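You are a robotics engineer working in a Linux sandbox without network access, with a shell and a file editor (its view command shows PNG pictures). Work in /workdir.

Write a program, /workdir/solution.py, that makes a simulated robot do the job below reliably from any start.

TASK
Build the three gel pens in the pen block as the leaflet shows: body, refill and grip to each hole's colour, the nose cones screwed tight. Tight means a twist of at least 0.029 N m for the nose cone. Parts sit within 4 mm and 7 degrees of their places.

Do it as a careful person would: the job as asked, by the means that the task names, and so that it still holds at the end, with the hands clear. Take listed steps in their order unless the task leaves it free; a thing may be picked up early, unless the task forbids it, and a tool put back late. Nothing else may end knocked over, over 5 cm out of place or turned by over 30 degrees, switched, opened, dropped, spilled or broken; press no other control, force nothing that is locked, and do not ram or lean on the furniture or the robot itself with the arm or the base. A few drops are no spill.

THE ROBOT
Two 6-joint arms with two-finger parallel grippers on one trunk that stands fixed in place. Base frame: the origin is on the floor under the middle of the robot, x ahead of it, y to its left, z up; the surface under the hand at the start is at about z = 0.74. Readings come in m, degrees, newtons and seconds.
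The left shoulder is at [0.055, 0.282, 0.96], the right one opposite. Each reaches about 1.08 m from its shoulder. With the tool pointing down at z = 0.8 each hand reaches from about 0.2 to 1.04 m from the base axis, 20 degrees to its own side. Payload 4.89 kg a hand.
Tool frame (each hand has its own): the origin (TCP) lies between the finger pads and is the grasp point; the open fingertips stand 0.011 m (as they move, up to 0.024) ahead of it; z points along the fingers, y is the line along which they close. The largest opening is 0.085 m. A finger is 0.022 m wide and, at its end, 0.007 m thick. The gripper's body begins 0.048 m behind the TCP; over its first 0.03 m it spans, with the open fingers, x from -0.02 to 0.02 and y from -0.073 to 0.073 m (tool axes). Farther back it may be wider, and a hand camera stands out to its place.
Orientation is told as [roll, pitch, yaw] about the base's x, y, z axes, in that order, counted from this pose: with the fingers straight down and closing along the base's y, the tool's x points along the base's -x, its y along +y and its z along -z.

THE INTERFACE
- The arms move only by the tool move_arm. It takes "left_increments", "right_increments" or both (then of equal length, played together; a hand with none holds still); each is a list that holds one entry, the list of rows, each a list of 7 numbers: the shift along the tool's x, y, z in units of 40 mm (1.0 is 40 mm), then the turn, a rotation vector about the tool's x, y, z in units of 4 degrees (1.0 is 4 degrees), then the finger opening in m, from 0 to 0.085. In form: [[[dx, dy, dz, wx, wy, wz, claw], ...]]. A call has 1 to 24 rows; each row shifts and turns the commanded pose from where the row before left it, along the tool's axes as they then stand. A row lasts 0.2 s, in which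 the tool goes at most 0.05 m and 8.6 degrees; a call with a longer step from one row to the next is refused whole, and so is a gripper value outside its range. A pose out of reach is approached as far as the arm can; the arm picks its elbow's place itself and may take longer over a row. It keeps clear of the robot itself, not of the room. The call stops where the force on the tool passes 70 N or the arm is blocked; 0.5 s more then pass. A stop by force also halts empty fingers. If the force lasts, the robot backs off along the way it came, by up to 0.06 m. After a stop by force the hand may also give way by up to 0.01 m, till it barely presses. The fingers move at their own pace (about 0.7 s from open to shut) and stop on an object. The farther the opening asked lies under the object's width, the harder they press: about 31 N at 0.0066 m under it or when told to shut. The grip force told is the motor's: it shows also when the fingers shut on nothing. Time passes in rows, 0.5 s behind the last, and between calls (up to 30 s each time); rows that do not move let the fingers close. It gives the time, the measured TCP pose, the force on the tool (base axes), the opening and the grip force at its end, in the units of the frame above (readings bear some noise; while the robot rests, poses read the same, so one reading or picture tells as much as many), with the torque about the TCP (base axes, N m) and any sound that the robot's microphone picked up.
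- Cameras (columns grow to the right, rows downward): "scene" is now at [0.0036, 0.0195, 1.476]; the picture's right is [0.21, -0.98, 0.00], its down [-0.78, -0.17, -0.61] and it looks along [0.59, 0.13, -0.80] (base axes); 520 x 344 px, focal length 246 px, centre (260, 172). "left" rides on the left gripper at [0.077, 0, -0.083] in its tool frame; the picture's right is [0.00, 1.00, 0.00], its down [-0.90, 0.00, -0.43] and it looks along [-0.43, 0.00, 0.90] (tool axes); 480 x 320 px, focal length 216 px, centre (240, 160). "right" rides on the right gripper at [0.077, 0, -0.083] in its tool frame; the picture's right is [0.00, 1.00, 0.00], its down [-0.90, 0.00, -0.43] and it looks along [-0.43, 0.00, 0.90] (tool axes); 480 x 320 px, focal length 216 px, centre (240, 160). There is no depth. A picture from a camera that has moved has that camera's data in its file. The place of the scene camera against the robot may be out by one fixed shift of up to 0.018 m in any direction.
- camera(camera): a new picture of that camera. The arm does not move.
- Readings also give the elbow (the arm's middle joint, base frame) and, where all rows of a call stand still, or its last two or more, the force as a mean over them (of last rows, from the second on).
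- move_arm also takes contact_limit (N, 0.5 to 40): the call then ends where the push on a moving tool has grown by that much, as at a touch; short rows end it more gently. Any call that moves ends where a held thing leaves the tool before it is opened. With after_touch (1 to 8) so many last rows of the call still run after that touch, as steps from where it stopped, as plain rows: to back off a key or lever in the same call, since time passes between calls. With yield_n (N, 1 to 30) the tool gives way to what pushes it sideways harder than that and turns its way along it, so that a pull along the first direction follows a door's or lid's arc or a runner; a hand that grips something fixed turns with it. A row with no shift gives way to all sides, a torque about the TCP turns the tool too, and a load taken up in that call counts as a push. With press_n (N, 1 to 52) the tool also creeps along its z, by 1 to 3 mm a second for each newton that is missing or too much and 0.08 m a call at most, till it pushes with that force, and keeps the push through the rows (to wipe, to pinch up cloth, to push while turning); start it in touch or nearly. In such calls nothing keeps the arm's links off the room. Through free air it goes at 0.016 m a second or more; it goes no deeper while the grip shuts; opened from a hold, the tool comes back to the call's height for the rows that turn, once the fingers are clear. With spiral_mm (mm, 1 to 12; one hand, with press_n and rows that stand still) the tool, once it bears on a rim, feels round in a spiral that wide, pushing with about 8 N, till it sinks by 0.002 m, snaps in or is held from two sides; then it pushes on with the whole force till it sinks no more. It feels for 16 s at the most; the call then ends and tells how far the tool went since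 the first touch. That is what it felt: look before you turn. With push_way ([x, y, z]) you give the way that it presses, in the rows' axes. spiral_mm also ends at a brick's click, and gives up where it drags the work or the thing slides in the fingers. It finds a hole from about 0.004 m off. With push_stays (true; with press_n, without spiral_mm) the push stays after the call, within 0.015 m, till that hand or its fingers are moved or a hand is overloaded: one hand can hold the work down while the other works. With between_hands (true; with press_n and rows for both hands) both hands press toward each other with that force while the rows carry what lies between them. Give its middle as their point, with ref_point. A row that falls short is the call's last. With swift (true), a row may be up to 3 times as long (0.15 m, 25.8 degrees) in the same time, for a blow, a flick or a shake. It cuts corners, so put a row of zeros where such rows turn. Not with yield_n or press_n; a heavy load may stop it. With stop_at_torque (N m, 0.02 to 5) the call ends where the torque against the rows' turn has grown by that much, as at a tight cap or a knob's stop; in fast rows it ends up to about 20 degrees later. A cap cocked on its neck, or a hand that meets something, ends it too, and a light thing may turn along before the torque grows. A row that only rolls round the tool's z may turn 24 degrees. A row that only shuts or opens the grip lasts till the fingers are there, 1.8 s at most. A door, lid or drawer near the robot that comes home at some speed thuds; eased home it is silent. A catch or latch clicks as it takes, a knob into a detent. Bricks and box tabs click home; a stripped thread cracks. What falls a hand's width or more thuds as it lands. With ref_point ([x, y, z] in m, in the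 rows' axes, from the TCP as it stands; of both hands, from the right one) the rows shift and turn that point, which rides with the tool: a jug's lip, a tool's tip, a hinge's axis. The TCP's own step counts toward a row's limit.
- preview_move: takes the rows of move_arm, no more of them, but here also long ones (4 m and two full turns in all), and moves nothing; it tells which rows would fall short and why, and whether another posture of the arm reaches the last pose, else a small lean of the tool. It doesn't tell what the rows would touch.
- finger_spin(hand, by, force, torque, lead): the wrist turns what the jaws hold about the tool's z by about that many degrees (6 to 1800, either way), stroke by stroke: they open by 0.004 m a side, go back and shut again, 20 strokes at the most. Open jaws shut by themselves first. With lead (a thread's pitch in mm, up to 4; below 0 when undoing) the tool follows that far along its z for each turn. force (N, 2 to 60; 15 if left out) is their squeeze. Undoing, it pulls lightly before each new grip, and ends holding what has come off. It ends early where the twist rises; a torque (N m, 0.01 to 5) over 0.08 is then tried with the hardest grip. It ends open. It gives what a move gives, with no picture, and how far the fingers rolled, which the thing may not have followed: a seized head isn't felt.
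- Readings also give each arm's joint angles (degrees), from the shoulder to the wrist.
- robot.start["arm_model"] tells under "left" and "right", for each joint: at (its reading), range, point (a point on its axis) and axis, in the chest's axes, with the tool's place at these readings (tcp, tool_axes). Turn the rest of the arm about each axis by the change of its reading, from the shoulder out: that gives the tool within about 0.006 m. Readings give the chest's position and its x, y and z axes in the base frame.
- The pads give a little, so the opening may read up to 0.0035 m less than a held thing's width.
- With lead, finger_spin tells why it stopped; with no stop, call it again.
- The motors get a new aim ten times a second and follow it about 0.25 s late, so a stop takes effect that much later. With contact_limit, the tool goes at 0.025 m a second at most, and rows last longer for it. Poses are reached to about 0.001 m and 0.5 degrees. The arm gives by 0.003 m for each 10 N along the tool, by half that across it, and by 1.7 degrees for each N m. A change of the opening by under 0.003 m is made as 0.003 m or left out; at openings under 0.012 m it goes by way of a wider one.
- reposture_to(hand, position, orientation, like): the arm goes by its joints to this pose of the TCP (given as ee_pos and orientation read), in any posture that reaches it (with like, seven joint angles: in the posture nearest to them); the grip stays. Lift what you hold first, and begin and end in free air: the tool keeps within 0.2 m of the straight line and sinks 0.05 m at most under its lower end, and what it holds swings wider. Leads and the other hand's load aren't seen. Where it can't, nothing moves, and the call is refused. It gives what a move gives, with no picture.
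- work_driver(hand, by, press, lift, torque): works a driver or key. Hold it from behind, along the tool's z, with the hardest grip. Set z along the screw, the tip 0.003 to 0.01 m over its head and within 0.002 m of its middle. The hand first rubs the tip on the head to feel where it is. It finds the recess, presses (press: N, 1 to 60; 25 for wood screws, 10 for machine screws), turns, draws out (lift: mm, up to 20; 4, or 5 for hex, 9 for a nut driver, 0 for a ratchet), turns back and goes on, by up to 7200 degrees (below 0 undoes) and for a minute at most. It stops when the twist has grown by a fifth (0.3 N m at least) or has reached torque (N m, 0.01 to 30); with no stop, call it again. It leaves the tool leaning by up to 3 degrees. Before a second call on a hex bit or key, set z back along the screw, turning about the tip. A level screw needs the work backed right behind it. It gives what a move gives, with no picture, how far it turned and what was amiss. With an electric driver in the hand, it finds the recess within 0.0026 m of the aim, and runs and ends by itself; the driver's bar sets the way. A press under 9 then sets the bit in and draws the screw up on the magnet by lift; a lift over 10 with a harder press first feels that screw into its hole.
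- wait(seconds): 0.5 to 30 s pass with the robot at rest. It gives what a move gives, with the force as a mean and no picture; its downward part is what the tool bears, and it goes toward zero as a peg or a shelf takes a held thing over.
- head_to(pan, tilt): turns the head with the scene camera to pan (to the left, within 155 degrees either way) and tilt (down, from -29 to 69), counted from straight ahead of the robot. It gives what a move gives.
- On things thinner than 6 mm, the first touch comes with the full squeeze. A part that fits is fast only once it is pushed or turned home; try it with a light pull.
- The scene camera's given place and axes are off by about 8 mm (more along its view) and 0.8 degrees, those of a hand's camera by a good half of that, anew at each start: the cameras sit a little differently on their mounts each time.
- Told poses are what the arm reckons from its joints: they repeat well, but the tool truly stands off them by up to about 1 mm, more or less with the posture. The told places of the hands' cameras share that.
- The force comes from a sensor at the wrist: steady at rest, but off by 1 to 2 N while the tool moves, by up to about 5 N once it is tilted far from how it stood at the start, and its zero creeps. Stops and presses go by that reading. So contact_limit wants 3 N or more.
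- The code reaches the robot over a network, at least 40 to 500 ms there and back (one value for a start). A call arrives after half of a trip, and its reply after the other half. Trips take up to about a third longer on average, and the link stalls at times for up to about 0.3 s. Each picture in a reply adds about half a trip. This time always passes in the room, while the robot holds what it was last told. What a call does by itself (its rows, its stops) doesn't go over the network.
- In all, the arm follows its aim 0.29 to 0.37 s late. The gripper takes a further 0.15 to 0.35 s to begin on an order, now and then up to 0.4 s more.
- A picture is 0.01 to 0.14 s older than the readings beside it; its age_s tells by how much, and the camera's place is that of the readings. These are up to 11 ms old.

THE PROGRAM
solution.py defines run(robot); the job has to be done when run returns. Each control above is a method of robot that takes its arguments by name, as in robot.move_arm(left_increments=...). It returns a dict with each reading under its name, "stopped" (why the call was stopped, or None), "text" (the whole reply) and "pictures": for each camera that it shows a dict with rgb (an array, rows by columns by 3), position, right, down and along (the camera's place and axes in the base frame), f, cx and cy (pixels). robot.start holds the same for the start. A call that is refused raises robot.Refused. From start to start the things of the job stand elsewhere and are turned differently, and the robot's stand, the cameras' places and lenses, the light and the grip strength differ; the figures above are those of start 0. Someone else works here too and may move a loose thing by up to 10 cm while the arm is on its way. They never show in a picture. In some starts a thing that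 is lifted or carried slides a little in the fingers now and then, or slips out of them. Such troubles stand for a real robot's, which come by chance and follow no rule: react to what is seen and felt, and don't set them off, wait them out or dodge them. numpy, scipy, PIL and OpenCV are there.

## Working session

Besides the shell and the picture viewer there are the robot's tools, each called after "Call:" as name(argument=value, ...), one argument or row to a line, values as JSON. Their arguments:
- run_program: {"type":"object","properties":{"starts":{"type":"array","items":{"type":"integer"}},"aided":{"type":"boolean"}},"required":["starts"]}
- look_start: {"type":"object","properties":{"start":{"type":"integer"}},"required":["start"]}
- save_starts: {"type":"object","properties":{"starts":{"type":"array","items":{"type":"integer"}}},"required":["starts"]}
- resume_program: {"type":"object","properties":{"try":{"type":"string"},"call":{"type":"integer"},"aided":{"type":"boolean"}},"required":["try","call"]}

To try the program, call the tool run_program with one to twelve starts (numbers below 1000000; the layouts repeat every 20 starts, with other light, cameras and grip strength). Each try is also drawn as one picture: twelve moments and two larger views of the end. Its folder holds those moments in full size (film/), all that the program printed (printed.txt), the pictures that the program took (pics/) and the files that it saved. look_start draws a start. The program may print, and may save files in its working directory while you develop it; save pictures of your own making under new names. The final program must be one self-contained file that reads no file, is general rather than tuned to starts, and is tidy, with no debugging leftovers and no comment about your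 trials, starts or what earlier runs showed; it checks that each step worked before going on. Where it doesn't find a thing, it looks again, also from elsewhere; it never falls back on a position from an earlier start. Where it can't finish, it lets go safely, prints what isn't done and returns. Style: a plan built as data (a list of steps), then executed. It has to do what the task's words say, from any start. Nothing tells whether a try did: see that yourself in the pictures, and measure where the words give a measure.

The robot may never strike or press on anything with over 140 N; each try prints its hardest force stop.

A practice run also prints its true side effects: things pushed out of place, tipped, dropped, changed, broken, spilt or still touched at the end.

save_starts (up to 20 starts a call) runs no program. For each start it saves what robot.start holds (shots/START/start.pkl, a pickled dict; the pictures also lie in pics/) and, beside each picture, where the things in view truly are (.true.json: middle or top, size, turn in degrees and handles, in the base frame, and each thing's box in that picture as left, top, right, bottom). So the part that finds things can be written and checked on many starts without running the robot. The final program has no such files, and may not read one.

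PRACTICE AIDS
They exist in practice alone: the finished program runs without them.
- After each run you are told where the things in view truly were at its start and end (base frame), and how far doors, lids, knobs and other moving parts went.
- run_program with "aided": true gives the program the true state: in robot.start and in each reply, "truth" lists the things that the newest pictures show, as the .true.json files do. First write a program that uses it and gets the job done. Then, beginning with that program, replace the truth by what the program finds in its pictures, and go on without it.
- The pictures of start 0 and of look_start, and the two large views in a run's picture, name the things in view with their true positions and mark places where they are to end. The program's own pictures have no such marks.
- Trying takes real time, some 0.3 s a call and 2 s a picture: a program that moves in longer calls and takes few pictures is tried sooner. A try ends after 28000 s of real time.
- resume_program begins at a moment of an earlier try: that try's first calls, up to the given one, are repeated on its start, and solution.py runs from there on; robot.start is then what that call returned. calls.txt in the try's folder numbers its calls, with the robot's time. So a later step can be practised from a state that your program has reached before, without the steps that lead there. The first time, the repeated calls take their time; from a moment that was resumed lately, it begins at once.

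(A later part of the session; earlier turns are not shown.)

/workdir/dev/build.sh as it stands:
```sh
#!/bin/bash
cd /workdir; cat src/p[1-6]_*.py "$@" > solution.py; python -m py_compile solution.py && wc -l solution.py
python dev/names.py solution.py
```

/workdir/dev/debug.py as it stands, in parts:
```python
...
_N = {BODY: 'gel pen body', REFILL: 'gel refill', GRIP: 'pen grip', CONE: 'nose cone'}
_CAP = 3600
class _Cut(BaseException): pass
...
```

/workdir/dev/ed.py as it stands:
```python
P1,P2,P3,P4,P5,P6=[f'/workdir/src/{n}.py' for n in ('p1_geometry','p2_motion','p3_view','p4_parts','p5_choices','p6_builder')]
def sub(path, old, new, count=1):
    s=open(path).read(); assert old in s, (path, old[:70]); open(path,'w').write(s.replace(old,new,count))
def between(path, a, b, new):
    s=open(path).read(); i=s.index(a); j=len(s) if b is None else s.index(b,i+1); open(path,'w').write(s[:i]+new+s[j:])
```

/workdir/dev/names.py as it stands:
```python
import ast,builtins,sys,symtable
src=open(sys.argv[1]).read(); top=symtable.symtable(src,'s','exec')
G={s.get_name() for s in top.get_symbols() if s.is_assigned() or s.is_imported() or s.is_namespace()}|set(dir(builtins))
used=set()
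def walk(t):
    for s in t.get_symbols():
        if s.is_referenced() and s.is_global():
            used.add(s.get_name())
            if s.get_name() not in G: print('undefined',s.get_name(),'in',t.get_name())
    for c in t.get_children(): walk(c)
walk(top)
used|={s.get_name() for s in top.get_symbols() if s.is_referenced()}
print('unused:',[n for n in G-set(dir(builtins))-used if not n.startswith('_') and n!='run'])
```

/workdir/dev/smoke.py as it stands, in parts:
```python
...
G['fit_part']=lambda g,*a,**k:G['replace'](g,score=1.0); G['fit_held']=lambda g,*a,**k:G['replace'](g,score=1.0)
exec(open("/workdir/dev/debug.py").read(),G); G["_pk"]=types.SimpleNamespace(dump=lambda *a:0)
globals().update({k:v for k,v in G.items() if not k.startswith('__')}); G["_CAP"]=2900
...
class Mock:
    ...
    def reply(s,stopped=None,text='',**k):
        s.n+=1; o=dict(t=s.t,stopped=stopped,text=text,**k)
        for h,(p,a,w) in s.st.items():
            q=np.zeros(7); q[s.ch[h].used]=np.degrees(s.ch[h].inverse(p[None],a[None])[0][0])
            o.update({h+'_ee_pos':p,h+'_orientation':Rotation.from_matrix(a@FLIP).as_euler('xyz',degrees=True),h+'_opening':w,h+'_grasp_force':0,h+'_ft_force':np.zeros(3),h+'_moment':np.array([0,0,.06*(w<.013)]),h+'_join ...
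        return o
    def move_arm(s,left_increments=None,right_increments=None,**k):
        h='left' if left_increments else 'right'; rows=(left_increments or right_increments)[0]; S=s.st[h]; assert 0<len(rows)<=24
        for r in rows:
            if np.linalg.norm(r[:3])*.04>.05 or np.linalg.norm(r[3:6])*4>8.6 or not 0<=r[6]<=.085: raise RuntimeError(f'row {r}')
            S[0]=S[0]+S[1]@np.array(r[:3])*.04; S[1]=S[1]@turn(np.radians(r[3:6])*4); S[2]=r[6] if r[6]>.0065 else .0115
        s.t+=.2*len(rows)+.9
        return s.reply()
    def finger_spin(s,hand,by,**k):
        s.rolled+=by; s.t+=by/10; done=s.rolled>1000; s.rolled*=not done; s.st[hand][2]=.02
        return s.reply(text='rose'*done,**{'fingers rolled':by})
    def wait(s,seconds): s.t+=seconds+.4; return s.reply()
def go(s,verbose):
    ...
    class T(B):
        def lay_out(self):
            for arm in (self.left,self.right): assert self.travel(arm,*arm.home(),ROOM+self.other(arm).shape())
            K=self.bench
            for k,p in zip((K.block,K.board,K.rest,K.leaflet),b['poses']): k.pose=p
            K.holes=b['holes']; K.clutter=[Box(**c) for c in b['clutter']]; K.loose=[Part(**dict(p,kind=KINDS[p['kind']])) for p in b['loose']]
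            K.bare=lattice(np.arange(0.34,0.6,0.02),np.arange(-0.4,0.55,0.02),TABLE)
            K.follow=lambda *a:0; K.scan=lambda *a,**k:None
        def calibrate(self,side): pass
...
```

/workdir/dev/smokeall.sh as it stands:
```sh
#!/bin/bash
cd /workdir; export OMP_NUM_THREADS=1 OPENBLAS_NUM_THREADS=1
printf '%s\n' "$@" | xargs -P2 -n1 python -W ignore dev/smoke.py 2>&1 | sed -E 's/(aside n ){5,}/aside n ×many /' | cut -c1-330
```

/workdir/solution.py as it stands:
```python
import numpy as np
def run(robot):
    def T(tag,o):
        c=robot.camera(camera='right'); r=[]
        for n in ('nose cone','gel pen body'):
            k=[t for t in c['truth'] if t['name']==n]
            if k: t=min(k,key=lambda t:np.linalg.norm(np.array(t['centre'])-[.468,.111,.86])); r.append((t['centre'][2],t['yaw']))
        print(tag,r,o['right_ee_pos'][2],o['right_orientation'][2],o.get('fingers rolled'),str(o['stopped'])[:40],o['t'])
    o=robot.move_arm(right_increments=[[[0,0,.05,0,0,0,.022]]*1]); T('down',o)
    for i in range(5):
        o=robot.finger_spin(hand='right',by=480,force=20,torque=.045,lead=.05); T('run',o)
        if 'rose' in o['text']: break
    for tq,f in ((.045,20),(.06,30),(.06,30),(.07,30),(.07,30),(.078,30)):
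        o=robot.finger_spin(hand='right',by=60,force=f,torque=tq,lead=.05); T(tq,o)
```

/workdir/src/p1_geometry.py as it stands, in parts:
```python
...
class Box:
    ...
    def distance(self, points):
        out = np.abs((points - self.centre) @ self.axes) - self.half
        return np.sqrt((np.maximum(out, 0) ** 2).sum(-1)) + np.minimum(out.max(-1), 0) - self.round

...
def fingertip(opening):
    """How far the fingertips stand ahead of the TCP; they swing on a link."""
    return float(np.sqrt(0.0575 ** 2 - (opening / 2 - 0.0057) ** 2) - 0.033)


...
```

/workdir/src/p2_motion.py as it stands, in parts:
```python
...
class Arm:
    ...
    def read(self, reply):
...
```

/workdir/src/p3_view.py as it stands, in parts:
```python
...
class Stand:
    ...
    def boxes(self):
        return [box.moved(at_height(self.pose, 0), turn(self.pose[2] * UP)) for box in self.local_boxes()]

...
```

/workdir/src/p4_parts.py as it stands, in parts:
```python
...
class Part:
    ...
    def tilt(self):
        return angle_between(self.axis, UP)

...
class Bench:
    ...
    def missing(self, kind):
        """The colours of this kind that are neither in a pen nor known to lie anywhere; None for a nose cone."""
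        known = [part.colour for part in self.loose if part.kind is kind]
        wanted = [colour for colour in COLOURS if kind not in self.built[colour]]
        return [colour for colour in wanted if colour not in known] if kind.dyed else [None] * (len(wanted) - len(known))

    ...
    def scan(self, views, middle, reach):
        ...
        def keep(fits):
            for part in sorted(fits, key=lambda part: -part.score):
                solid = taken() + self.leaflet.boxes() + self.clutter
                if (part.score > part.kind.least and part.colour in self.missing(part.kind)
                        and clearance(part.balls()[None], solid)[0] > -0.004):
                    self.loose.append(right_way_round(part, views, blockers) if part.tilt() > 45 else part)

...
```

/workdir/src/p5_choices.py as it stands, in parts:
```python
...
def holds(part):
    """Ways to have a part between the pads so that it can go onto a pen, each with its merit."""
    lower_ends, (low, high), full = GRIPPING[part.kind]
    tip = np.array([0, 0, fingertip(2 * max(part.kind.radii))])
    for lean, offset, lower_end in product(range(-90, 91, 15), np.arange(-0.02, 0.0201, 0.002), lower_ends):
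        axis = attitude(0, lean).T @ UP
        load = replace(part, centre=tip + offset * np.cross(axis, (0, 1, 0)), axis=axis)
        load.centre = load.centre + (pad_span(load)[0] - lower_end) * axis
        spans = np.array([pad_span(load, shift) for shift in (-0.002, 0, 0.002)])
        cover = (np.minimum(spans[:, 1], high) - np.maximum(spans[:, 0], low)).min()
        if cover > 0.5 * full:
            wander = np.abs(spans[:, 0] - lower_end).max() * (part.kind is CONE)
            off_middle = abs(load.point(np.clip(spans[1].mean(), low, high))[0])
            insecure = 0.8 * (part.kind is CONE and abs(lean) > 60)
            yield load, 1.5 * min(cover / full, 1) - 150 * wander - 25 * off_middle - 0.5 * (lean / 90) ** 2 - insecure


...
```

```bash
cd /workdir; export OMP_NUM_THREADS=1 OPENBLAS_NUM_THREADS=1; cat > /tmp/e.py <<'E'
exec(open('/workdir/dev/ed.py').read())
sub(P4,'''                if (part.score > part.kind.least and part.colour in self.missing(part.kind)
''','''                by_the_rings = self.block.boxes()[0].distance(part.centre) < 0.012
                if (part.score > part.kind.least * (1.25 if by_the_rings else 1) and part.colour in self.missing(part.kind)
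''')
S='/workdir/dev/smoke.py'
sub(S,"exec(open(\"/workdir/dev/debug.py\")","G['right_way_round']=lambda p,*a:p\nexec(open(\"/workdir/dev/debug.py\")")
sub(S,"K.follow=lambda *a:0;","K.block.found=K.leaflet.seen_close=True; K.shows=lambda *a:True; K.grip_rise=lambda *a:0; K.follow=lambda *a:0;")
sub(S,"else .0115","else .0115")
between(S,"    def finger_spin(","    def wait(",'''    def finger_spin(s,hand,by,**k):
        by=min(by,max(1080-s.rolled,0)); s.rolled+=by; s.t+=by/12+10; done=s.rolled>=1080; s.rolled*=by>0; s.st[hand][2]=.02
        return s.reply(text='rose'*done,**{'fingers rolled':by})
''')
E
python /tmp/e.py; dev/build.sh dev/debug.py; time dev/smokeall.sh 36 20 21 22 23 24
```

```text
2059 solution.py
unused: []
20 t 2057 calls 594 pics 133 cpu 100 aside n aside n | All three pens are built.
36 t 2903 calls 914 pics 249 cpu 176 aside n ×many | !!! mount nose cone purple: the nose cone does not come to lie well / Traceback (most recent call last): /   File "src", line 314, in follow /   File "src", line 295, in play /   File "<string>", line 15, in call / _Cut
21 t 2014 calls 593 pics 139 cpu 93 aside n aside n aside n | All three pens are built.
22 t 1937 calls 561 pics 127 cpu 88 aside n | All three pens are built.
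23 t 1973 calls 570 pics 127 cpu 80 aside n | All three pens are built.
24 t 2031 calls 595 pics 139 cpu 81 aside n aside n aside n | All three pens are built.
real	5m47.747s
user	10m7.799s
sys	0m12.716s
```

```bash
cd /workdir; export OMP_NUM_THREADS=1 OPENBLAS_NUM_THREADS=1; cat dev/t_team.py; grep -n -A16 "mount \['nose cone', 'purple" /tmp/smoke/36/log.txt | head -24 | cut -c1-190; grep "hold \|closed" /tmp/smoke/36/log.txt | cut -c1-120
```

```text
import sys; sys.path.insert(0,'/workdir/dev'); from lib import *
import types
G=src(1,2,3,4,5,6); globals().update({k:v for k,v in G.items() if not k.startswith('__')})
np.set_printoptions(precision=3,suppress=True,linewidth=200)
def setup(s,built=(BODY,REFILL,GRIP)):
    b=pickle.load(open(f'/workdir/data/{s}.bench','rb')); B=Builder(types.SimpleNamespace(start=load(s)['start'])); K=B.bench
    for k,p in zip((K.block,K.board,K.rest,K.leaflet),b['poses']): k.pose=p
    K.holes=b['holes']; K.clutter=[Box(**c) for c in b['clutter']]
    for c in COLOURS: K.built[c]=list(built)
    for a in (B.left,B.right): a.position,a.axes=a.aim,a.aim_axes=a.home()
    return B
if __name__=='__main__':
  for s in map(int,sys.argv[1:]):
    B=setup(s); K=B.bench; print(s,K.block.pose[:2],np.degrees(K.block.pose[2]),K.holes,K.leaflet.pose)
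    part=Part(CONE,None,np.array([.36,-.1,.7452]),heading(-114)*np.sin(np.radians(103))+UP*np.cos(np.radians(103)))
    leans={}
    for ld,m in sorted(holds(part),key=lambda h:-h[1]): leans.setdefault(round(float(np.degrees(np.arctan2(ld.axis[0],-ld.axis[2])))),ld)
    for arm in (B.right,B.left):
        for c in COLOURS:
            hs=B.holds_for(B.other(arm),c)
            o=[]
            for l in (-75,-60,-45,45,60,75):
                se=seatings(arm,leans[l],K.seat(CONE,c),K.boxes(None,c)); t=B.seating(arm,leans[l],c,hs)
                o.append(f"{l}: {len(se)} {t and round(float(t.merit),2)}")
            print('  ',arm.name,c,K.holes[c],len(hs),' | '.join(o))
110:[508 p0 1692s] == mount ['nose cone', 'purple'] cpu 78
111-[518 p0 1729s]  located  nose cone [ 521.2 -178.4  761. ] tilt 0 hd 0 sc 0.51 
112-[518 p0 1729s]   team None
113-[518 p0 1729s]  pick right at [ 521.2 -178.4  777.5] merit 3.21 open 22 lean 0 down 0 roll 0 load [ 0.   0.  16.5]
114-[525 p0 1746s]   picked op 0.0115 sq 0.0
115-[525 p0 1746s]  put aside
116-[537 p0 1787s]  located  nose cone [ 360.  -100.   751.5] tilt 0 hd -71 sc 0.51 
117-[537 p0 1787s]   team None
118-[537 p0 1787s]  pick right at [ 360. -100.  768.] merit 3.28 open 22 lean -0 down 0 roll 0 load [ 0.   0.  16.5]
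119-[543 p0 1800s]   picked op 0.0115 sq 0.0
120-[543 p0 1800s]  put aside
121-[555 p0 1839s]  located  nose cone [ 360.  -100.   751.5] tilt 0 hd -61 sc 0.51 
122-[555 p0 1839s]   team None
123-[555 p0 1839s]  pick right at [ 360. -100.  768.] merit 3.28 open 22 lean -0 down 0 roll 0 load [ 0.   0.  16.5]
124-[561 p0 1852s]   picked op 0.0115 sq 0.0
125-[561 p0 1852s]  put aside
126-[574 p0 1893s]  located  nose cone [ 360.  -100.   751.5] tilt 0 hd -61 sc 0.51 
--
134:[586 p0 1920s] == mount ['nose cone', 'purple'] cpu 96
135-[593 p0 1953s]  located  nose cone [ 360.  -100.   751.5] tilt 0 hd -54 sc 0.51 
136-[593 p0 1953s]   team None
137-[593 p0 1953s]  pick right at [ 360. -100.  768.] merit 3.28 open 22 lean -0 down 0 roll 0 load [ 0.   0.  16.5]
138-[599 p0 1966s]   picked op 0.0115 sq 0.0
139-[599 p0 1966s]  put aside
[131 p0 420s]   hold left of 30 best 1.49 toward -80 pitch 58 op 0.0115 F [0. 0. 0.]
[165 p0 515s]   hold left of 11 best 1.25 toward -100 pitch 50 op 0.0115 F [0. 0. 0.]
[202 p0 617s]   hold left of 15 best 1.81 toward -100 pitch 58 op 0.0115 F [0. 0. 0.]
[241 p0 723s]   hold left of 27 best 1.30 toward -90 pitch 50 op 0.0115 F [0. 0. 0.]
[279 p0 836s]   hold left of 7 best 1.07 toward -100 pitch 58 op 0.0115 F [0. 0. 0.]
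[317 p0 940s]   hold left of 9 best 1.19 toward -110 pitch 66 op 0.0115 F [0. 0. 0.]
[377 p0 1120s]   hold left of 29 best 1.42 toward -90 pitch 58 op 0.0115 F [0. 0. 0.]
[399 p0 1174s]   hold right of 14 best 1.97 toward 50 pitch 58 op 0.0115 F [0. 0. 0.]
[402 p0 1179s]   closed left at [461.  167.  904.3] op 0.0115
[468 p0 1486s]   hold left of 23 best 1.30 toward -90 pitch 50 op 0.0115 F [0. 0. 0.]
[490 p0 1541s]   hold right of 7 best 1.51 toward 90 pitch 58 op 0.0115 F [0. 0. 0.]
[493 p0 1547s]   closed left at [516.  165.  904.3] op 0.0115
```

```bash
cd /workdir; export OMP_NUM_THREADS=1 OPENBLAS_NUM_THREADS=1; cat > /tmp/e.py <<'E'
exec(open('/workdir/dev/ed.py').read())
sub(P5,'''    tip = np.array([0, 0, fingertip(2 * max(part.kind.radii))])
''','''    if part.kind is CONE and part.tilt() < 30:
        lower_ends = (0.0013 - CONE.half,)
    tip = np.array([0, 0, fingertip(2 * max(part.kind.radii))])
''')
E
python /tmp/e.py; time dev/smokeall.sh 36 25;  grep -n -A6 "mount \['nose cone', 'purple" /tmp/smoke/36/log.txt | head -24 | cut -c1-190; dev/build.sh dev/debug.py
```

```text
25 t 2131 calls 614 pics 139 cpu 80 aside n aside n aside n | All three pens are built.
36 t 1992 calls 580 pics 133 cpu 85 aside n aside n | All three pens are built.
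110:[508 p0 1692s] == mount ['nose cone', 'purple'] cpu 77
111-[518 p0 1729s]  located  nose cone [ 521.2 -178.4  761. ] tilt 0 hd 0 sc 0.51 
112-[518 p0 1729s]  pick right at [ 521.2 -178.4  775.8] merit 2.26 open 22 lean 0 down 0 roll 0 load [-0.   0.  14.8]
113-[525 p0 1746s]   picked op 0.0115 sq 0.0
114-[535 p0 1771s]   hold left of 23 best 1.86 toward -120 pitch 50 op 0.0115 F [0. 0. 0.]
115-[535 p0 1771s]   insert right at [570.9 163.  939.8] seat [570.9 163.  878. ] deepest 881.0
116-[538 p0 1778s]   inserted bottom [570.9 163.  875.8] op 0.0115
2061 solution.py
unused: []
real	1m26.032s
user	2m42.426s
sys	0m3.194s
```

```bash
cd /workdir; sed -i 's/^_CAP = 3600/_CAP = 4200/' dev/debug.py; dev/build.sh dev/debug.py
```

```text
2061 solution.py
unused: []
```

Call:
run_program(
  starts=[8,9,10,11,12,13,14,15,16,17,18,19],
  aided=true,
)

```text
start 8: the program ran to its end; ended at 2627 s after 867 calls; force stops 0; side effects: none; picture: runs/026_start8/film.png
truly, at the start (base frame, m): pen block middle [0.61, 0.132, 0.761], turned -131.0 degrees; gel pen body middle [0.602, 0.4, 0.766], turned -178.0 degrees; gel refill middle [0.648, -0.113, 0.808], turned 91.0 degrees; pen grip middle [0.68, -0.093, 0.754], turned -124.0 degrees; gel pen body middle [0.647, 0.402, 0.766], turned -178.0 degrees; gel refill middle [0.646, -0.023, 0.808], turned 91.0 degrees; pen grip middle [0.592, -0.141, 0.764], turned 158.0 degrees; gel pen body middle [0.557, 0.398, 0.766], turned -178.0 degrees; gel refill middle [0.647, -0.068, 0.808], turned 91.0 degrees; pen grip middle [0.672, 0.008, 0.754], turned -160.0 degrees; nose cone middle [0.628, 0.015, 0.745], turned -100.0 degrees; nose cone middle [0.508, -0.044, 0.745], turned 3.0 degrees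; nose cone middle [0.524, 0.017, 0.745], turned -100.0 degrees; pen rest middle [0.601, 0.4, 0.752], turned -88.0 degrees; gel pen leaflet middle [0.845, 0.227, 0.873], turned -98.0 degrees; pen parts board middle [0.597, -0.069, 0.76], turned -89.0 degrees
truly, at the end (base frame, m): pen block middle [0.613, 0.132, 0.761], turned -131.0 degrees; gel pen body middle [0.65, 0.173, 0.818], turned -116.0 degrees; pen grip middle [0.65, 0.173, 0.864], turned -99.0 degrees; gel pen body middle [0.613, 0.132, 0.818], turned -3.0 degrees; pen grip middle [0.613, 0.132, 0.864], turned 151.0 degrees; gel pen body middle [0.576, 0.091, 0.818], turned 0.0 degrees; pen grip middle [0.576, 0.091, 0.864], turned -150.0 degrees; nose cone middle [0.613, 0.132, 0.889], turned 140.0 degrees; nose cone middle [0.576, 0.091, 0.889], turned -67.0 degrees; nose cone middle [0.65, 0.173, 0.889], turned -106.0 degrees; pen rest middle [0.601, 0.4, 0.752], turned -88.0 degrees
2 troubles; All three pens are built. ; last: screw purple

start 9: the program ran to its end; ended at 2525 s after 880 calls; force stops 0; side effects: none; picture: runs/026_start9/film.png
truly, at the start (base frame, m): pen block middle [0.607, 0.14, 0.761], turned -168.0 degrees; gel pen body middle [0.625, 0.372, 0.766], turned -170.0 degrees; gel refill middle [0.716, -0.13, 0.808], turned 91.0 degrees; pen grip middle [0.576, -0.073, 0.746], turned -83.0 degrees; gel pen body middle [0.669, 0.38, 0.766], turned -170.0 degrees; gel refill middle [0.714, -0.04, 0.808], turned 91.0 degrees; pen grip middle [0.678, -0.119, 0.764], turned -102.0 degrees; gel pen body middle [0.58, 0.364, 0.766], turned -170.0 degrees; gel refill middle [0.715, -0.085, 0.808], turned 91.0 degrees; pen grip middle [0.742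, -0.092, 0.754], turned -10.0 degrees; nose cone middle [0.659, -0.012, 0.755], turned 117.0 degrees; nose cone middle [0.733, -0.002, 0.745], turned 41.0 degrees; nose cone middle [0.631, -0.179, 0.745], turned 45.0 degrees; folded purple t-shirt middle [0.83, -0.329, 0.771], turned -89.0 degrees; folded purple t-shirt middle [0.84, -0.325, 0.75], turned -91.0 degrees; pen rest middle [0.625, 0.372, 0.752], turned -80.0 degrees
truly, at the end (base frame, m): pen block middle [0.607, 0.141, 0.761], turned -168.0 degrees; gel pen body middle [0.661, 0.153, 0.818], turned -38.0 degrees; pen grip middle [0.661, 0.153, 0.864], turned 101.0 degrees; gel pen body middle [0.607, 0.141, 0.818], turned 25.0 degrees; pen grip middle [0.608, 0.141, 0.864], turned -79.0 degrees; gel pen body middle [0.554, 0.13, 0.818], turned 16.0 degrees; pen grip middle [0.553, 0.13, 0.864], turned 16.0 degrees; nose cone middle [0.607, 0.141, 0.889], turned -180.0 degrees; nose cone middle [0.554, 0.13, 0.889], turned -147.0 degrees; nose cone middle [0.661, 0.153, 0.889], turned -109.0 degrees; pen rest middle [0.625, 0.372, 0.752], turned -80.0 degrees
1 troubles; All three pens are built. ; last: screw purple

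start 10: the program ran to its end; ended at 2152 s after 745 calls; force stops 0; side effects: none; picture: runs/026_start10/film.png
truly, at the start (base frame, m): pen block middle [0.511, 0.121, 0.761], turned -52.0 degrees; gel pen body middle [0.486, 0.375, 0.766], turned -147.0 degrees; gel refill middle [0.6, -0.125, 0.808], turned 90.0 degrees; pen grip middle [0.563, -0.104, 0.764], turned 33.0 degrees; gel pen body middle [0.524, 0.4, 0.766], turned -147.0 degrees; gel refill middle [0.6, -0.035, 0.808], turned 90.0 degrees; pen grip middle [0.56, -0.017, 0.764], turned -21.0 degrees; gel pen body middle [0.448, 0.351, 0.766], turned -147.0 degrees; gel refill middle [0.6, -0.08, 0.808], turned 90.0 degrees; pen grip middle [0.63, -0.118, 0.754], turned -52.0 degrees; nose cone middle [0.531, -0.053, 0.755], turned -79.0 degrees; nose cone middle [0.584, -0.195, 0.745], turned -147.0 degrees; nose cone middle [0.51, -0.057, 0.756], turned 73.0 degrees; gel pen leaflet middle [0.783, 0.227, 0.873], turned -98.0 degrees; pen rest middle [0.486, 0.375, 0.752], turned -57.0 degrees; pen parts board middle [0.55, -0.08, 0.76], turned -90.0 degrees
truly, at the end (base frame, m): pen block middle [0.513, 0.12, 0.761], turned -53.0 degrees; gel pen body middle [0.48, 0.164, 0.818], turned -113.0 degrees; pen grip middle [0.479, 0.164, 0.864], turned 115.0 degrees; gel pen body middle [0.514, 0.12, 0.818], turned -138.0 degrees; pen grip middle [0.514, 0.12, 0.864], turned -98.0 degrees; gel pen body middle [0.547, 0.076, 0.818], turned -149.0 degrees; gel refill middle [0.547, 0.076, 0.843], turned 104.0 degrees; pen grip middle [0.547, 0.076, 0.864], turned 39.0 degrees; nose cone middle [0.547, 0.076, 0.889], turned -101.0 degrees; nose cone middle [0.48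, 0.164, 0.889], turned 63.0 degrees; nose cone middle [0.514, 0.12, 0.889], turned -116.0 degrees; pen rest middle [0.486, 0.376, 0.752], turned -57.0 degrees; folded purple t-shirt middle [0.73, -0.33, 0.771], turned -89.0 degrees
0 troubles; All three pens are built. ; last: screw purple

start 11: the program ran to its end; ended at 2440 s after 809 calls; force stops 0; side effects: none; picture: runs/026_start11/film.png
truly, at the start (base frame, m): pen block middle [0.589, 0.068, 0.761], turned -170.0 degrees; gel pen body middle [0.567, 0.295, 0.766], turned 141.0 degrees; gel refill middle [0.64, -0.26, 0.808], turned 82.0 degrees; pen grip middle [0.613, -0.305, 0.746], turned 173.0 degrees; gel pen body middle [0.602, 0.267, 0.766], turned 141.0 degrees; gel refill middle [0.653, -0.171, 0.808], turned 82.0 degrees; pen grip middle [0.572, -0.275, 0.764], turned 178.0 degrees; gel pen body middle [0.532, 0.323, 0.766], turned 141.0 degrees; gel refill middle [0.647, -0.216, 0.808], turned 82.0 degrees; pen grip middle [0.576, -0.188, 0.756], turned 117.0 degrees; nose cone middle [0.58, -0.232, 0.755], turned 148.0 degrees; nose cone middle [0.537, -0.113, 0.745], turned -54.0 degrees; nose cone middle [0.613, -0.157, 0.755], turned -146.0 degrees; gel pen leaflet middle [0.851, -0.065, 0.873], turned -94.0 degrees; pen rest middle [0.567, 0.296, 0.752], turned -129.0 degrees; pen parts board middle [0.597, -0.208, 0.76], turned -98.0 degrees
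truly, at the end (base frame, m): pen block middle [0.587, 0.066, 0.761], turned -170.0 degrees; gel pen body middle [0.641, 0.076, 0.818], turned -31.0 degrees; pen grip middle [0.642, 0.076, 0.864], turned -69.0 degrees; gel pen body middle [0.586, 0.066, 0.818], turned 1.0 degrees; pen grip middle [0.586, 0.066, 0.864], turned 174.0 degrees; gel pen body middle [0.532, 0.057, 0.818], turned -17.0 degrees; pen grip middle [0.532, 0.057, 0.864], turned -90.0 degrees; nose cone middle [0.642, 0.076, 0.889], turned 161.0 degrees; nose cone middle [0.586, 0.066, 0.889], turned -112.0 degrees; nose cone middle [0.532, 0.057, 0.889], turned -14.0 degrees; pen rest middle [0.568, 0.295, 0.752], turned -129.0 degrees; pen parts board middle [0.597, -0.208, 0.76], turned -98.0 degrees
3 troubles; All three pens are built. ; last: screw purple

start 12: the program ran to its end; ended at 2346 s after 798 calls; force stops 0; side effects: none; picture: runs/026_start12/film.png
truly, at the start (base frame, m): pen block middle [0.535, 0.13, 0.761], turned -178.0 degrees; gel pen body middle [0.543, 0.353, 0.766], turned -153.0 degrees; gel refill middle [0.608, -0.163, 0.808], turned 90.0 degrees; pen grip middle [0.525, -0.089, 0.764], turned -138.0 degrees; gel pen body middle [0.583, 0.374, 0.766], turned -153.0 degrees; gel refill middle [0.608, -0.073, 0.808], turned 90.0 degrees; pen grip middle [0.518, -0.142, 0.764], turned -65.0 degrees; gel pen body middle [0.503, 0.333, 0.766], turned -153.0 degrees; gel refill middle [0.608, -0.118, 0.808], turned 90.0 degrees; pen grip middle [0.643, -0.042, 0.746], turned -86.0 degrees; nose cone middle [0.516, -0.036, 0.751], turned -7.0 degrees; nose cone middle [0.589, 0.0, 0.745], turned 66.0 degrees; nose cone middle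 [0.476, -0.122, 0.745], turned -47.0 degrees; folded purple t-shirt middle [0.73, -0.33, 0.771], turned -89.0 degrees; folded purple t-shirt middle [0.74, -0.326, 0.75], turned -91.0 degrees; gel pen leaflet middle [0.785, 0.169, 0.873], turned -82.0 degrees
truly, at the end (base frame, m): pen block middle [0.472, 0.185, 0.761], turned -177.0 degrees; gel pen body middle [0.527, 0.189, 0.818], turned 107.0 degrees; pen grip middle [0.527, 0.189, 0.864], turned 105.0 degrees; gel pen body middle [0.473, 0.185, 0.818], turned 103.0 degrees; pen grip middle [0.473, 0.185, 0.864], turned -130.0 degrees; gel pen body middle [0.417, 0.181, 0.818], turned -103.0 degrees; pen grip middle [0.417, 0.181, 0.864], turned -44.0 degrees; nose cone middle [0.417, 0.181, 0.889], turned 115.0 degrees; nose cone middle [0.527, 0.189, 0.889], turned 171.0 degrees; nose cone middle [0.473, 0.185, 0.889], turned -146.0 degrees; pen rest middle [0.543, 0.353, 0.752], turned -63.0 degrees
1 troubles; All three pens are built. ; last: screw purple

start 13: the program ran to its end; ended at 2279 s after 782 calls; force stops 0; side effects: none; picture: runs/026_start13/film.png
truly, at the start (base frame, m): pen block middle [0.616, 0.128, 0.761], turned 4.0 degrees; gel pen body middle [0.573, 0.3, 0.766], turned 150.0 degrees; gel refill middle [0.65, -0.14, 0.808], turned 96.0 degrees; pen grip middle [0.563, -0.037, 0.756], turned -40.0 degrees; gel pen body middle [0.612, 0.277, 0.766], turned 150.0 degrees; gel refill middle [0.641, -0.05, 0.808], turned 96.0 degrees; pen grip middle [0.611, -0.055, 0.764], turned 20.0 degrees; gel pen body middle [0.534, 0.323, 0.766], turned 150.0 degrees; gel refill middle [0.645, -0.095, 0.808], turned 96.0 degrees; pen grip middle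 [0.567, -0.106, 0.764], turned -132.0 degrees; nose cone middle [0.506, -0.076, 0.745], turned -12.0 degrees; nose cone middle [0.507, -0.101, 0.745], turned -169.0 degrees; nose cone middle [0.551, -0.176, 0.755], turned -82.0 degrees; pen parts board middle [0.596, -0.1, 0.76], turned -84.0 degrees; folded purple t-shirt middle [0.78, -0.38, 0.771], turned -89.0 degrees; pen rest middle [0.573, 0.3, 0.752], turned -120.0 degrees
truly, at the end (base frame, m): pen block middle [0.616, 0.127, 0.761], turned 4.0 degrees; gel pen body middle [0.562, 0.124, 0.818], turned -4.0 degrees; pen grip middle [0.562, 0.124, 0.864], turned 166.0 degrees; gel pen body middle [0.616, 0.127, 0.818], turned -91.0 degrees; pen grip middle [0.617, 0.127, 0.864], turned 41.0 degrees; gel pen body middle [0.672, 0.131, 0.818], turned -104.0 degrees; pen grip middle [0.672, 0.131, 0.864], turned -132.0 degrees; nose cone middle [0.672, 0.131, 0.889], turned -2.0 degrees; nose cone middle [0.616, 0.127, 0.889], turned -107.0 degrees; nose cone middle [0.562, 0.124, 0.889], turned 102.0 degrees; pen rest middle [0.573, 0.3, 0.752], turned -120.0 degrees
0 troubles; All three pens are built. ; last: screw purple

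start 14: the program ran to its end; ended at 2316 s after 764 calls; force stops 0; side effects: none; picture: runs/026_start14/film.png
truly, at the start (base frame, m): pen block middle [0.622, 0.259, 0.761], turned -42.0 degrees; gel pen body middle [0.586, 0.446, 0.766], turned 179.0 degrees; gel refill middle [0.65, -0.025, 0.808], turned 90.0 degrees; pen grip middle [0.679, 0.053, 0.754], turned -83.0 degrees; gel pen body middle [0.631, 0.445, 0.766], turned 179.0 degrees; gel refill middle [0.65, 0.065, 0.808], turned 90.0 degrees; pen grip middle [0.673, 0.111, 0.746], turned 163.0 degrees; gel pen body middle [0.541, 0.447, 0.766], turned 179.0 degrees; gel refill middle [0.65, 0.02, 0.808], turned 90.0 degrees; pen grip middle [0.538, 0.104, 0.754], turned 23.0 degrees; nose cone middle [0.588, -0.054, 0.755], turned -72.0 degrees; nose cone middle [0.569, 0.086, 0.755], turned 124.0 degrees; nose cone middle [0.698, -0.004, 0.745], turned 0.0 degrees; pen rest middle [0.586, 0.446, 0.752], turned -91.0 degrees; pen parts board middle [0.6, 0.02, 0.76], turned -90.0 degrees; folded purple t-shirt middle [0.78, -0.23, 0.771], turned -89.0 degrees
truly, at the end (base frame, m): pen block middle [0.624, 0.258, 0.761], turned -41.0 degrees; gel pen body middle [0.583, 0.293, 0.818], turned 13.0 degrees; pen grip middle [0.583, 0.293, 0.864], turned 97.0 degrees; gel pen body middle [0.624, 0.257, 0.818], turned -129.0 degrees; pen grip middle [0.624, 0.257, 0.864], turned -54.0 degrees; gel pen body middle [0.665, 0.221, 0.818], turned -132.0 degrees; gel refill middle [0.666, 0.221, 0.843], turned -170.0 degrees; pen grip middle [0.666, 0.222, 0.864], turned -129.0 degrees; nose cone middle [0.665, 0.221, 0.889], turned -85.0 degrees; nose cone middle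 [0.624, 0.257, 0.889], turned 104.0 degrees; nose cone middle [0.583, 0.293, 0.889], turned 2.0 degrees; pen rest middle [0.587, 0.446, 0.752], turned -92.0 degrees
0 troubles; All three pens are built. ; last: screw purple

start 15: the program ran to its end; ended at 2530 s after 809 calls; force stops 0; side effects: none; picture: runs/026_start15/film.png
truly, at the start (base frame, m): pen block middle [0.515, 0.142, 0.761], turned -84.0 degrees; gel pen body middle [0.539, 0.363, 0.766], turned -172.0 degrees; gel refill middle [0.616, -0.125, 0.808], turned 91.0 degrees; pen grip middle [0.658, -0.146, 0.746], turned -92.0 degrees; gel pen body middle [0.584, 0.369, 0.766], turned -172.0 degrees; gel refill middle [0.615, -0.035, 0.808], turned 91.0 degrees; pen grip middle [0.587, -0.043, 0.761], turned 91.0 degrees; gel pen body middle [0.495, 0.357, 0.766], turned -172.0 degrees; gel refill middle [0.615, -0.08, 0.808], turned 91.0 degrees; pen grip middle [0.59, -0.076, 0.764], turned 172.0 degrees; nose cone middle [0.553, 0.016, 0.745], turned 8.0 degrees; nose cone middle [0.504, -0.097, 0.755], turned -10.0 degrees; nose cone middle [0.523, -0.156, 0.755], turned -43.0 degrees; folded purple t-shirt middle [0.73, -0.329, 0.771], turned -89.0 degrees; folded purple t-shirt middle [0.74, -0.325, 0.75], turned -91.0 degrees; gel pen leaflet middle [0.792, 0.175, 0.873], turned -95.0 degrees
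truly, at the end (base frame, m): pen block middle [0.514, 0.143, 0.761], turned -83.0 degrees; gel pen body middle [0.508, 0.198, 0.818], turned -116.0 degrees; pen grip middle [0.508, 0.197, 0.864], turned 169.0 degrees; gel pen body middle [0.514, 0.143, 0.818], turned 118.0 degrees; pen grip middle [0.514, 0.144, 0.864], turned 169.0 degrees; gel pen body middle [0.52, 0.088, 0.818], turned 113.0 degrees; pen grip middle [0.52, 0.088, 0.864], turned -39.0 degrees; nose cone middle [0.508, 0.198, 0.889], turned 145.0 degrees; nose cone middle [0.52, 0.088, 0.889], turned -175.0 degrees; nose cone middle [0.514, 0.143, 0.889], turned -150.0 degrees; pen rest middle [0.54, 0.364, 0.752], turned -82.0 degrees
0 troubles; All three pens are built. ; last: screw purple

start 16: the program ran to its end; ended at 2299 s after 771 calls; force stops 0; side effects: none; picture: runs/026_start16/film.png
truly, at the start (base frame, m): pen block middle [0.516, 0.165, 0.761], turned -2.0 degrees; gel pen body middle [0.543, 0.364, 0.766], turned -169.0 degrees; gel refill middle [0.617, -0.143, 0.808], turned 99.0 degrees; pen grip middle [0.585, -0.195, 0.746], turned 10.0 degrees; gel pen body middle [0.587, 0.373, 0.766], turned -169.0 degrees; gel refill middle [0.602, -0.054, 0.808], turned 99.0 degrees; pen grip middle [0.57, -0.021, 0.754], turned 82.0 degrees; gel pen body middle [0.499, 0.356, 0.766], turned -169.0 degrees; gel refill middle [0.609, -0.099, 0.808], turned 99.0 degrees; pen grip middle [0.528, -0.039, 0.764], turned 174.0 degrees; nose cone middle [0.522, -0.177, 0.755], turned 174.0 degrees; nose cone middle [0.526, -0.097, 0.755], turned -98.0 degrees; nose cone middle [0.639, -0.195, 0.745], turned -56.0 degrees; folded purple t-shirt middle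 [0.73, -0.33, 0.771], turned -89.0 degrees; pen parts board middle [0.56, -0.107, 0.76], turned -81.0 degrees; folded purple t-shirt middle [0.74, -0.326, 0.75], turned -91.0 degrees
truly, at the end (base frame, m): pen block middle [0.516, 0.165, 0.761], turned -2.0 degrees; gel pen body middle [0.462, 0.167, 0.818], turned 106.0 degrees; pen grip middle [0.461, 0.167, 0.864], turned -7.0 degrees; gel pen body middle [0.516, 0.165, 0.818], turned -125.0 degrees; pen grip middle [0.516, 0.165, 0.864], turned -24.0 degrees; gel pen body middle [0.572, 0.164, 0.818], turned -109.0 degrees; pen grip middle [0.572, 0.164, 0.864], turned -177.0 degrees; nose cone middle [0.572, 0.164, 0.889], turned 109.0 degrees; nose cone middle [0.516, 0.165, 0.889], turned 140.0 degrees; nose cone middle [0.462, 0.167, 0.889], turned -22.0 degrees; pen rest middle [0.544, 0.365, 0.752], turned -79.0 degrees
0 troubles; All three pens are built. ; last: screw purple

start 17: the program ran to its end; ended at 2543 s after 836 calls; force stops 0; side effects: none; picture: runs/026_start17/film.png
truly, at the start (base frame, m): pen block middle [0.515, 0.295, 0.761], turned 11.0 degrees; gel pen body middle [0.536, 0.475, 0.766], turned 177.0 degrees; gel refill middle [0.599, -0.045, 0.808], turned 90.0 degrees; pen grip middle [0.507, 0.063, 0.764], turned 115.0 degrees; gel pen body middle [0.581, 0.473, 0.766], turned 177.0 degrees; gel refill middle [0.598, 0.045, 0.808], turned 90.0 degrees; pen grip middle [0.629, 0.035, 0.754], turned -100.0 degrees; gel pen body middle [0.491, 0.477, 0.766], turned 177.0 degrees; gel refill middle [0.599, 0.0, 0.808], turned 90.0 degrees; pen grip middle [0.537, -0.093, 0.746], turned 0.0 degrees; nose cone middle [0.467, 0.008, 0.745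], turned 171.0 degrees; nose cone middle [0.559, 0.097, 0.745], turned -158.0 degrees; nose cone middle [0.61, 0.085, 0.745], turned -81.0 degrees; pen rest middle [0.536, 0.475, 0.752], turned -93.0 degrees; gel pen leaflet middle [0.815, 0.343, 0.873], turned -75.0 degrees; pen parts board middle [0.549, 0.0, 0.76], turned -90.0 degrees
truly, at the end (base frame, m): pen block middle [0.513, 0.293, 0.761], turned 12.0 degrees; gel pen body middle [0.459, 0.281, 0.818], turned 136.0 degrees; pen grip middle [0.459, 0.281, 0.864], turned 124.0 degrees; gel pen body middle [0.514, 0.293, 0.818], turned -116.0 degrees; pen grip middle [0.513, 0.292, 0.864], turned -111.0 degrees; gel pen body middle [0.568, 0.305, 0.818], turned -111.0 degrees; pen grip middle [0.568, 0.305, 0.864], turned 27.0 degrees; nose cone middle [0.514, 0.293, 0.889], turned 109.0 degrees; nose cone middle [0.459, 0.281, 0.889], turned 3.0 degrees; nose cone middle [0.568, 0.305, 0.889], turned -177.0 degrees; pen rest middle [0.537, 0.475, 0.752], turned -93.0 degrees
1 troubles; All three pens are built. ; last: screw purple

start 18: the program ran to its end; ended at 2522 s after 906 calls; force stops 0; side effects: none; picture: runs/026_start18/film.png
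truly, at the start (base frame, m): pen block middle [0.561, 0.223, 0.761], turned 140.0 degrees; gel pen body middle [0.529, 0.458, 0.766], turned 147.0 degrees; gel refill middle [0.65, -0.025, 0.808], turned 90.0 degrees; pen grip middle [0.587, -0.01, 0.764], turned 156.0 degrees; gel pen body middle [0.566, 0.434, 0.766], turned 147.0 degrees; gel refill middle [0.65, 0.065, 0.808], turned 90.0 degrees; pen grip middle [0.613, 0.055, 0.764], turned 171.0 degrees; gel pen body middle [0.491, 0.483, 0.766], turned 147.0 degrees; gel refill middle [0.65, 0.02, 0.808], turned 90.0 degrees; pen grip middle [0.588, -0.064, 0.754], turned -13.0 degrees; nose cone middle [0.521, 0.042, 0.745], turned 175.0 degrees; nose cone middle [0.678, 0.008, 0.745], turned -177.0 degrees; nose cone middle [0.624, 0.108, 0.745], turned 167.0 degrees; pen rest middle [0.529, 0.459, 0.752], turned -123.0 degrees; pen parts board middle [0.6, 0.02, 0.76], turned -90.0 degrees; folded purple t-shirt middle [0.78, -0.23, 0.771], turned -89.0 degrees
truly, at the end (base frame, m): pen block middle [0.56, 0.225, 0.761], turned 139.0 degrees; gel pen body middle [0.603, 0.189, 0.818], turned -113.0 degrees; gel pen body middle [0.56, 0.224, 0.818], turned 13.0 degrees; gel pen body middle [0.519, 0.26, 0.818], turned -130.0 degrees; nose cone middle [0.519, 0.26, 0.889], turned -89.0 degrees; pen rest middle [0.529, 0.458, 0.752], turned -123.0 degrees
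2 troubles; All three pens are built. ; last: screw purple

start 19: the program ran to its end; ended at 2511 s after 827 calls; force stops 0; side effects: none; picture: runs/026_start19/film.png
truly, at the start (base frame, m): pen block middle [0.529, 0.139, 0.761], turned -83.0 degrees; gel pen body middle [0.507, 0.347, 0.766], turned -170.0 degrees; gel refill middle [0.593, -0.108, 0.808], turned 91.0 degrees; pen grip middle [0.465, 0.016, 0.754], turned 111.0 degrees; gel pen body middle [0.552, 0.354, 0.766], turned -170.0 degrees; gel refill middle [0.592, -0.018, 0.808], turned 91.0 degrees; pen grip middle [0.531, -0.16, 0.746], turned 0.0 degrees; gel pen body middle [0.463, 0.339, 0.766], turned -170.0 degrees; gel refill middle [0.592, -0.063, 0.808], turned 91.0 degrees; pen grip middle [0.565, 0.02, 0.754], turned 104.0 degrees; nose cone middle [0.58, 0.038, 0.745], turned 61.0 degrees; nose cone middle [0.509, -0.077, 0.755], turned 46.0 degrees; nose cone middle [0.575, -0.146, 0.751], turned -168.0 degrees; gel pen leaflet middle [0.817, 0.132, 0.873], turned -85.0 degrees; folded purple t-shirt middle [0.73, -0.33, 0.771], turned -89.0 degrees; pen rest middle [0.507, 0.347, 0.752], turned -80.0 degrees
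truly, at the end (base frame, m): pen block middle [0.529, 0.138, 0.761], turned -83.0 degrees; gel pen body middle [0.523, 0.193, 0.818], turned -109.0 degrees; pen grip middle [0.522, 0.194, 0.864], turned 103.0 degrees; gel pen body middle [0.529, 0.138, 0.818], turned 154.0 degrees; pen grip middle [0.528, 0.137, 0.864], turned -175.0 degrees; gel pen body middle [0.536, 0.083, 0.818], turned -2.0 degrees; pen grip middle [0.536, 0.083, 0.864], turned 102.0 degrees; nose cone middle [0.523, 0.193, 0.889], turned 161.0 degrees; nose cone middle [0.529, 0.138, 0.889], turned 80.0 degrees; nose cone middle [0.536, 0.083, 0.889], turned 51.0 degrees; pen rest middle [0.507, 0.347, 0.752], turned -81.0 degrees
1 troubles; All three pens are built. ; last: screw purple
```

```bash
cd /workdir; for s in 8 9 11 12 17 18 19; do echo "-- $s"; grep -B4 "!!!\|^Putting\|binds" runs/026_start$s/log.txt | grep -v "^put \|^screw \|^set \|^--" | cut -c1-235; done
```

```text
-- 8
[475 p106 1274s]  pick right at [505.8 -42.1 768.6] merit 2.52 open 22 lean -103 down 0 roll 0 load [ 4.1  0.  23.4]
[481 p106 1293s]   picked op 0.0128 sq 32.9
[481 p106 1293s]  put aside
[482 p106 1295s]    move_arm right [494.3 -40.6 807.2] op=0.0 F=[0.7, 0.7, 0.0] Mz=0.0 stop=stopped in row 5 (right hand): the held thing left the tool; the comma []
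[482 p106 1295s] !!! mount nose cone pink: the nose cone slipped out of the right hand
[640 p137 1805s]   team ('right', 1.73)
[640 p137 1805s]  pick right at [417.6  32.7 765.6] merit 1.73 open 22 lean -45 down 58 roll 0 load [-14.    0.   16.2]
[647 p137 1831s]   picked op 0.0128 sq 33.1
[648 p137 1834s]    move_arm right [459.5  25.2 861.1] op=0.0 F=[1.6, 0.3, -1.6] Mz=0.19 stop=stopped in row 6 (right hand): the held thing left the tool; the comma []
Putting on the nose cone: the nose cone slipped out of the right hand
[648 p137 1834s] !!! mount nose cone teal: the nose cone slipped out of the right hand
-- 9
[453 p101 1153s]   hold left of 33 best 1.79 toward -10 pitch 58 op 0.0115 F [-0.6 -0.7 -1.8]
[453 p101 1153s]   insert right at [568.  128.9 940.9] seat [553.1 130.1 850. ] deepest 850.0
[455 p101 1156s]    move_arm right [567.5 127.9 912.2] op=0.013 F=[0.2, -1.2, 2.6] Mz=-0.05 stop=touch []
[456 p101 1174s]    move_arm right [567.8 128.  910. ] op=0.0122 F=[-0.8, -0.3, 10.2] Mz=-0.06 stop=None ['the right tool went since the first touch: [0.0001, 0.0, -0.002]']
Putting on the grip: the grip does not go in
[473 p104 1206s]   insert right at [569.1 129.3 938. ] seat [554.3 129.6 850. ] deepest 850.0
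[475 p104 1209s]    move_arm right [569.  128.3 909.6] op=0.0122 F=[0.2, -1.8, 2.2] Mz=-0.07 stop=touch []
[476 p104 1220s]    move_arm right [566.8 130.6 902.5] op=0.0122 F=[0.7, -1.9, 2.7] Mz=-0.05 stop=sank ['the right tool went since the first touch: [-0.0022, 0.0019, -0.007]']
[477 p104 1222s]    move_arm right [566.8 130.3 901.6] op=0.0122 F=[0.0, -1.5, 0.3] Mz=-0.06 stop=touch []
Putting on the grip: the grip does not go in
[741 p153 2071s]   team ('right', 1.73)
[741 p153 2071s]  pick right at [437.9  -6.8 765.6] merit 1.73 open 22 lean -45 down 58 roll 0 load [-14.    0.   16.2]
[747 p153 2087s]   picked op 0.013 sq 19.8
[749 p153 2093s]    move_arm right [496.5  49.8 895.7] op=0.0 F=[1.1, 2.4, -0.3] Mz=-0.04 stop=stopped in row 7 (right hand): the held thing left the tool; the comma ['heard: thud']
Putting on the nose cone: the nose cone slipped out of the right hand
[749 p153 2093s] !!! mount nose cone purple: the nose cone slipped out of the right hand
-- 11
[366 p84 967s]   shows grip n2 True [('body', 818, 0, -2, 0), ('refill', 843, -1, -2, 0), ('grip', 864, -1, -3, 0)] rise 1.0
[366 p84 967s] == mount ['grip', 'teal'] cpu 77
[375 p87 995s]  located teal grip [ 571.  -275.2  764. ] tilt 0 hd 0 sc 1.48 err [-1.  -1.2  0. ] truth tilt 0
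[375 p87 995s]  pick right at [ 571.  -275.2  781.5] merit 3.18 open 22 lean 0 down 0 roll 0 load [-0.   0.  17.5]
[383 p87 1017s] !!! mount grip teal: the fingers closed beside the grip
[490 p109 1321s]  located  nose cone [ 536.6 -112.9  745.2] tilt 103 hd -148 sc 0.68 err [-0.4  0.1  0.2] truth tilt 103
[490 p109 1321s]   team None
[490 p109 1321s]  pick right at [ 536.7 -112.8  767.4] merit 2.69 open 33 lean -180 down 0 roll 0 load [ 0.  -0.1 22.2]
[496 p109 1340s]    move_arm right [ 536.4 -112.   806.6] op=0.0 F=[-0.5, -1.2, -0.3] Mz=0.0 stop=stopped in row 7 (right hand): the held thing left the tool; the comma []
[496 p109 1340s] !!! mount nose cone pink: the nose cone slipped out of the right hand
[623 p134 1751s]  pick right at [ 605.9 -161.3  777.4] merit 2.19 open 33 lean -180 down 0 roll 0 load [ 8.  -0.1 22.2]
[630 p134 1779s]   picked op 0.0228 sq 43.2
[630 p134 1779s]  put aside
[631 p134 1785s]    move_arm right [ 519.9 -133.3  807.5] op=0.0 F=[-0.8, 0.2, -0.4] Mz=0.01 stop=stopped in row 24 (right hand): the held thing left the tool; the comm []
[631 p134 1785s] !!! mount nose cone teal: the nose cone slipped out of the right hand
-- 12
[0 p0 0s] == lay_out [] cpu 0
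[3 p1 7s] == calibrate ['left'] cpu 5
[20 p9 49s]   rings 0.06 n8 [535.1 130.3] bias [0.  0.  0.4]
[20 p9 49s] !!! calibrate left: the pictures of the block do not agree
-- 17
[406 p92 1098s]   shows grip n2 True [('body', 818, -1, -1, 0), ('refill', 843, -1, -1, 0), ('grip', 864, -1, -1, 0)] rise -1.0
[406 p92 1098s] == mount ['grip', 'purple'] cpu 85
[416 p95 1128s]  located purple grip [536.6 -93.  746.7] tilt 90 hd 91 sc 1.49 err [-0.4 -0.   0.7] truth tilt 90
[416 p95 1128s]  pick left at [536.7 -97.  767.1] merit 2.56 open 22 lean 90 down 0 roll -0 load [-4.   0.  20.5]
[425 p95 1157s] !!! mount grip purple: the fingers closed beside the grip
[474 p109 1296s]   hold right of 16 best 1.23 toward 90 pitch 58 op 0.0112 F [-0.8  1.1 -3.2]
[474 p109 1296s]   insert left at [575.  324.3 932.9] seat [567.1 304.5 850. ] deepest 850.0
[475 p109 1298s]    move_arm left [574.5 324.1 916.2] op=0.0079 F=[-4.7, 3.0, 3.3] Mz=0.79 stop=touch []
[476 p109 1309s]    move_arm left [570.4 326.5 901.6] op=0.0079 F=[-4.7, 3.2, 4.8] Mz=0.88 stop=sank ['the left tool went since the first touch: [-0.0043, 0.0022, -0.0146]']
Putting on the grip: the grip does not go in
-- 18
[399 p90 981s]   hold left of 6 best 1.31 toward -120 pitch 58 op 0.0116 F [ 3.3  3.6 -0.1]
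[399 p90 981s]   insert right at [560.6 226.8 952.7] seat [560.6 225.1 850. ] deepest 850.0
[401 p90 985s]    move_arm right [561.2 225.5 922. ] op=0.0088 F=[-1.1, -0.8, -0.1] Mz=-0.04 stop=touch []
[402 p90 1002s]    move_arm right [560.8 225.7 918.3] op=0.0123 F=[1.9, -4.0, 6.8] Mz=-0.04 stop=None ['the right tool went since the first touch: [-0.0002, -0.0001, -0.0036]']
Putting on the grip: the grip does not go in
[480 p103 1194s] == mount ['nose cone', 'pink'] cpu 104
[495 p109 1232s]  located  nose cone [521.1  42.1 745.2] tilt 103 hd 86 sc 0.59 err [0.1 0.1 0.2] truth tilt 103
[495 p109 1232s]   team None
[495 p109 1232s]  pick right at [517.1  42.2 767.4] merit 2.49 open 33 lean -180 down 0 roll 0 load [ 4.  -0.1 22.2]
[502 p109 1250s] !!! mount nose cone pink: the fingers closed beside the nose cone
[521 p115 1303s]  located  nose cone [683.3   9.6 745.2] tilt 103 hd 101 sc 0.41 err [5.3 1.6 0.2] truth tilt 103
[521 p115 1303s]   team None
[521 p115 1303s]  pick right at [691.2  11.1 767.4] merit 2.29 open 33 lean -180 down 0 roll 0 load [ 8.   0.1 22.2]
[528 p115 1325s]    move_arm right [690.8  10.8 767.4] op=0.0 F=[-0.3, 0.6, -0.7] Mz=0.0 stop=stopped in row 1 (right hand): the held thing left the tool; the comma []
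[530 p115 1328s] !!! mount nose cone pink: the fingers closed beside the nose cone
-- 19
[393 p90 1059s]   hold left of 2 best 0.73 toward -170 pitch 50 op 0.0111 F [ 0.1 -0.8  1.3]
[393 p90 1059s]   insert right at [511.3 126.  937.7] seat [529.  138.1 850. ] deepest 850.0
[395 p90 1063s]    move_arm right [510.6 126.5 907.1] op=0.008 F=[2.4, -5.2, -3.9] Mz=0.82 stop=touch []
[396 p90 1081s]    move_arm right [510.8 126.8 906.1] op=0.008 F=[0.9, -7.5, 2.1] Mz=0.81 stop=None ['the right tool went since the first touch: [0.0003, 0.0004, -0.0007]']
Putting on the grip: the grip does not go in
[627 p134 1776s]  located  nose cone [ 364.9 -104.4  745.2] tilt 103 hd -59 sc 0.74 err [-0.1 -0.4  0.2] truth tilt 103
[627 p134 1776s]   team ('right', 1.73)
[627 p134 1776s]  pick right at [ 368.2 -109.8  765.6] merit 1.73 open 22 lean -45 down 58 roll 0 load [-14.    0.   16.2]
[633 p134 1794s]    move_arm right [ 367.4 -109.1  805.4] op=0.0 F=[-0.9, 1.2, 0.0] Mz=-0.03 stop=stopped in row 7 (right hand): the held thing left the tool; the comma []
[633 p134 1794s] !!! mount nose cone teal: the nose cone slipped out of the right hand
```

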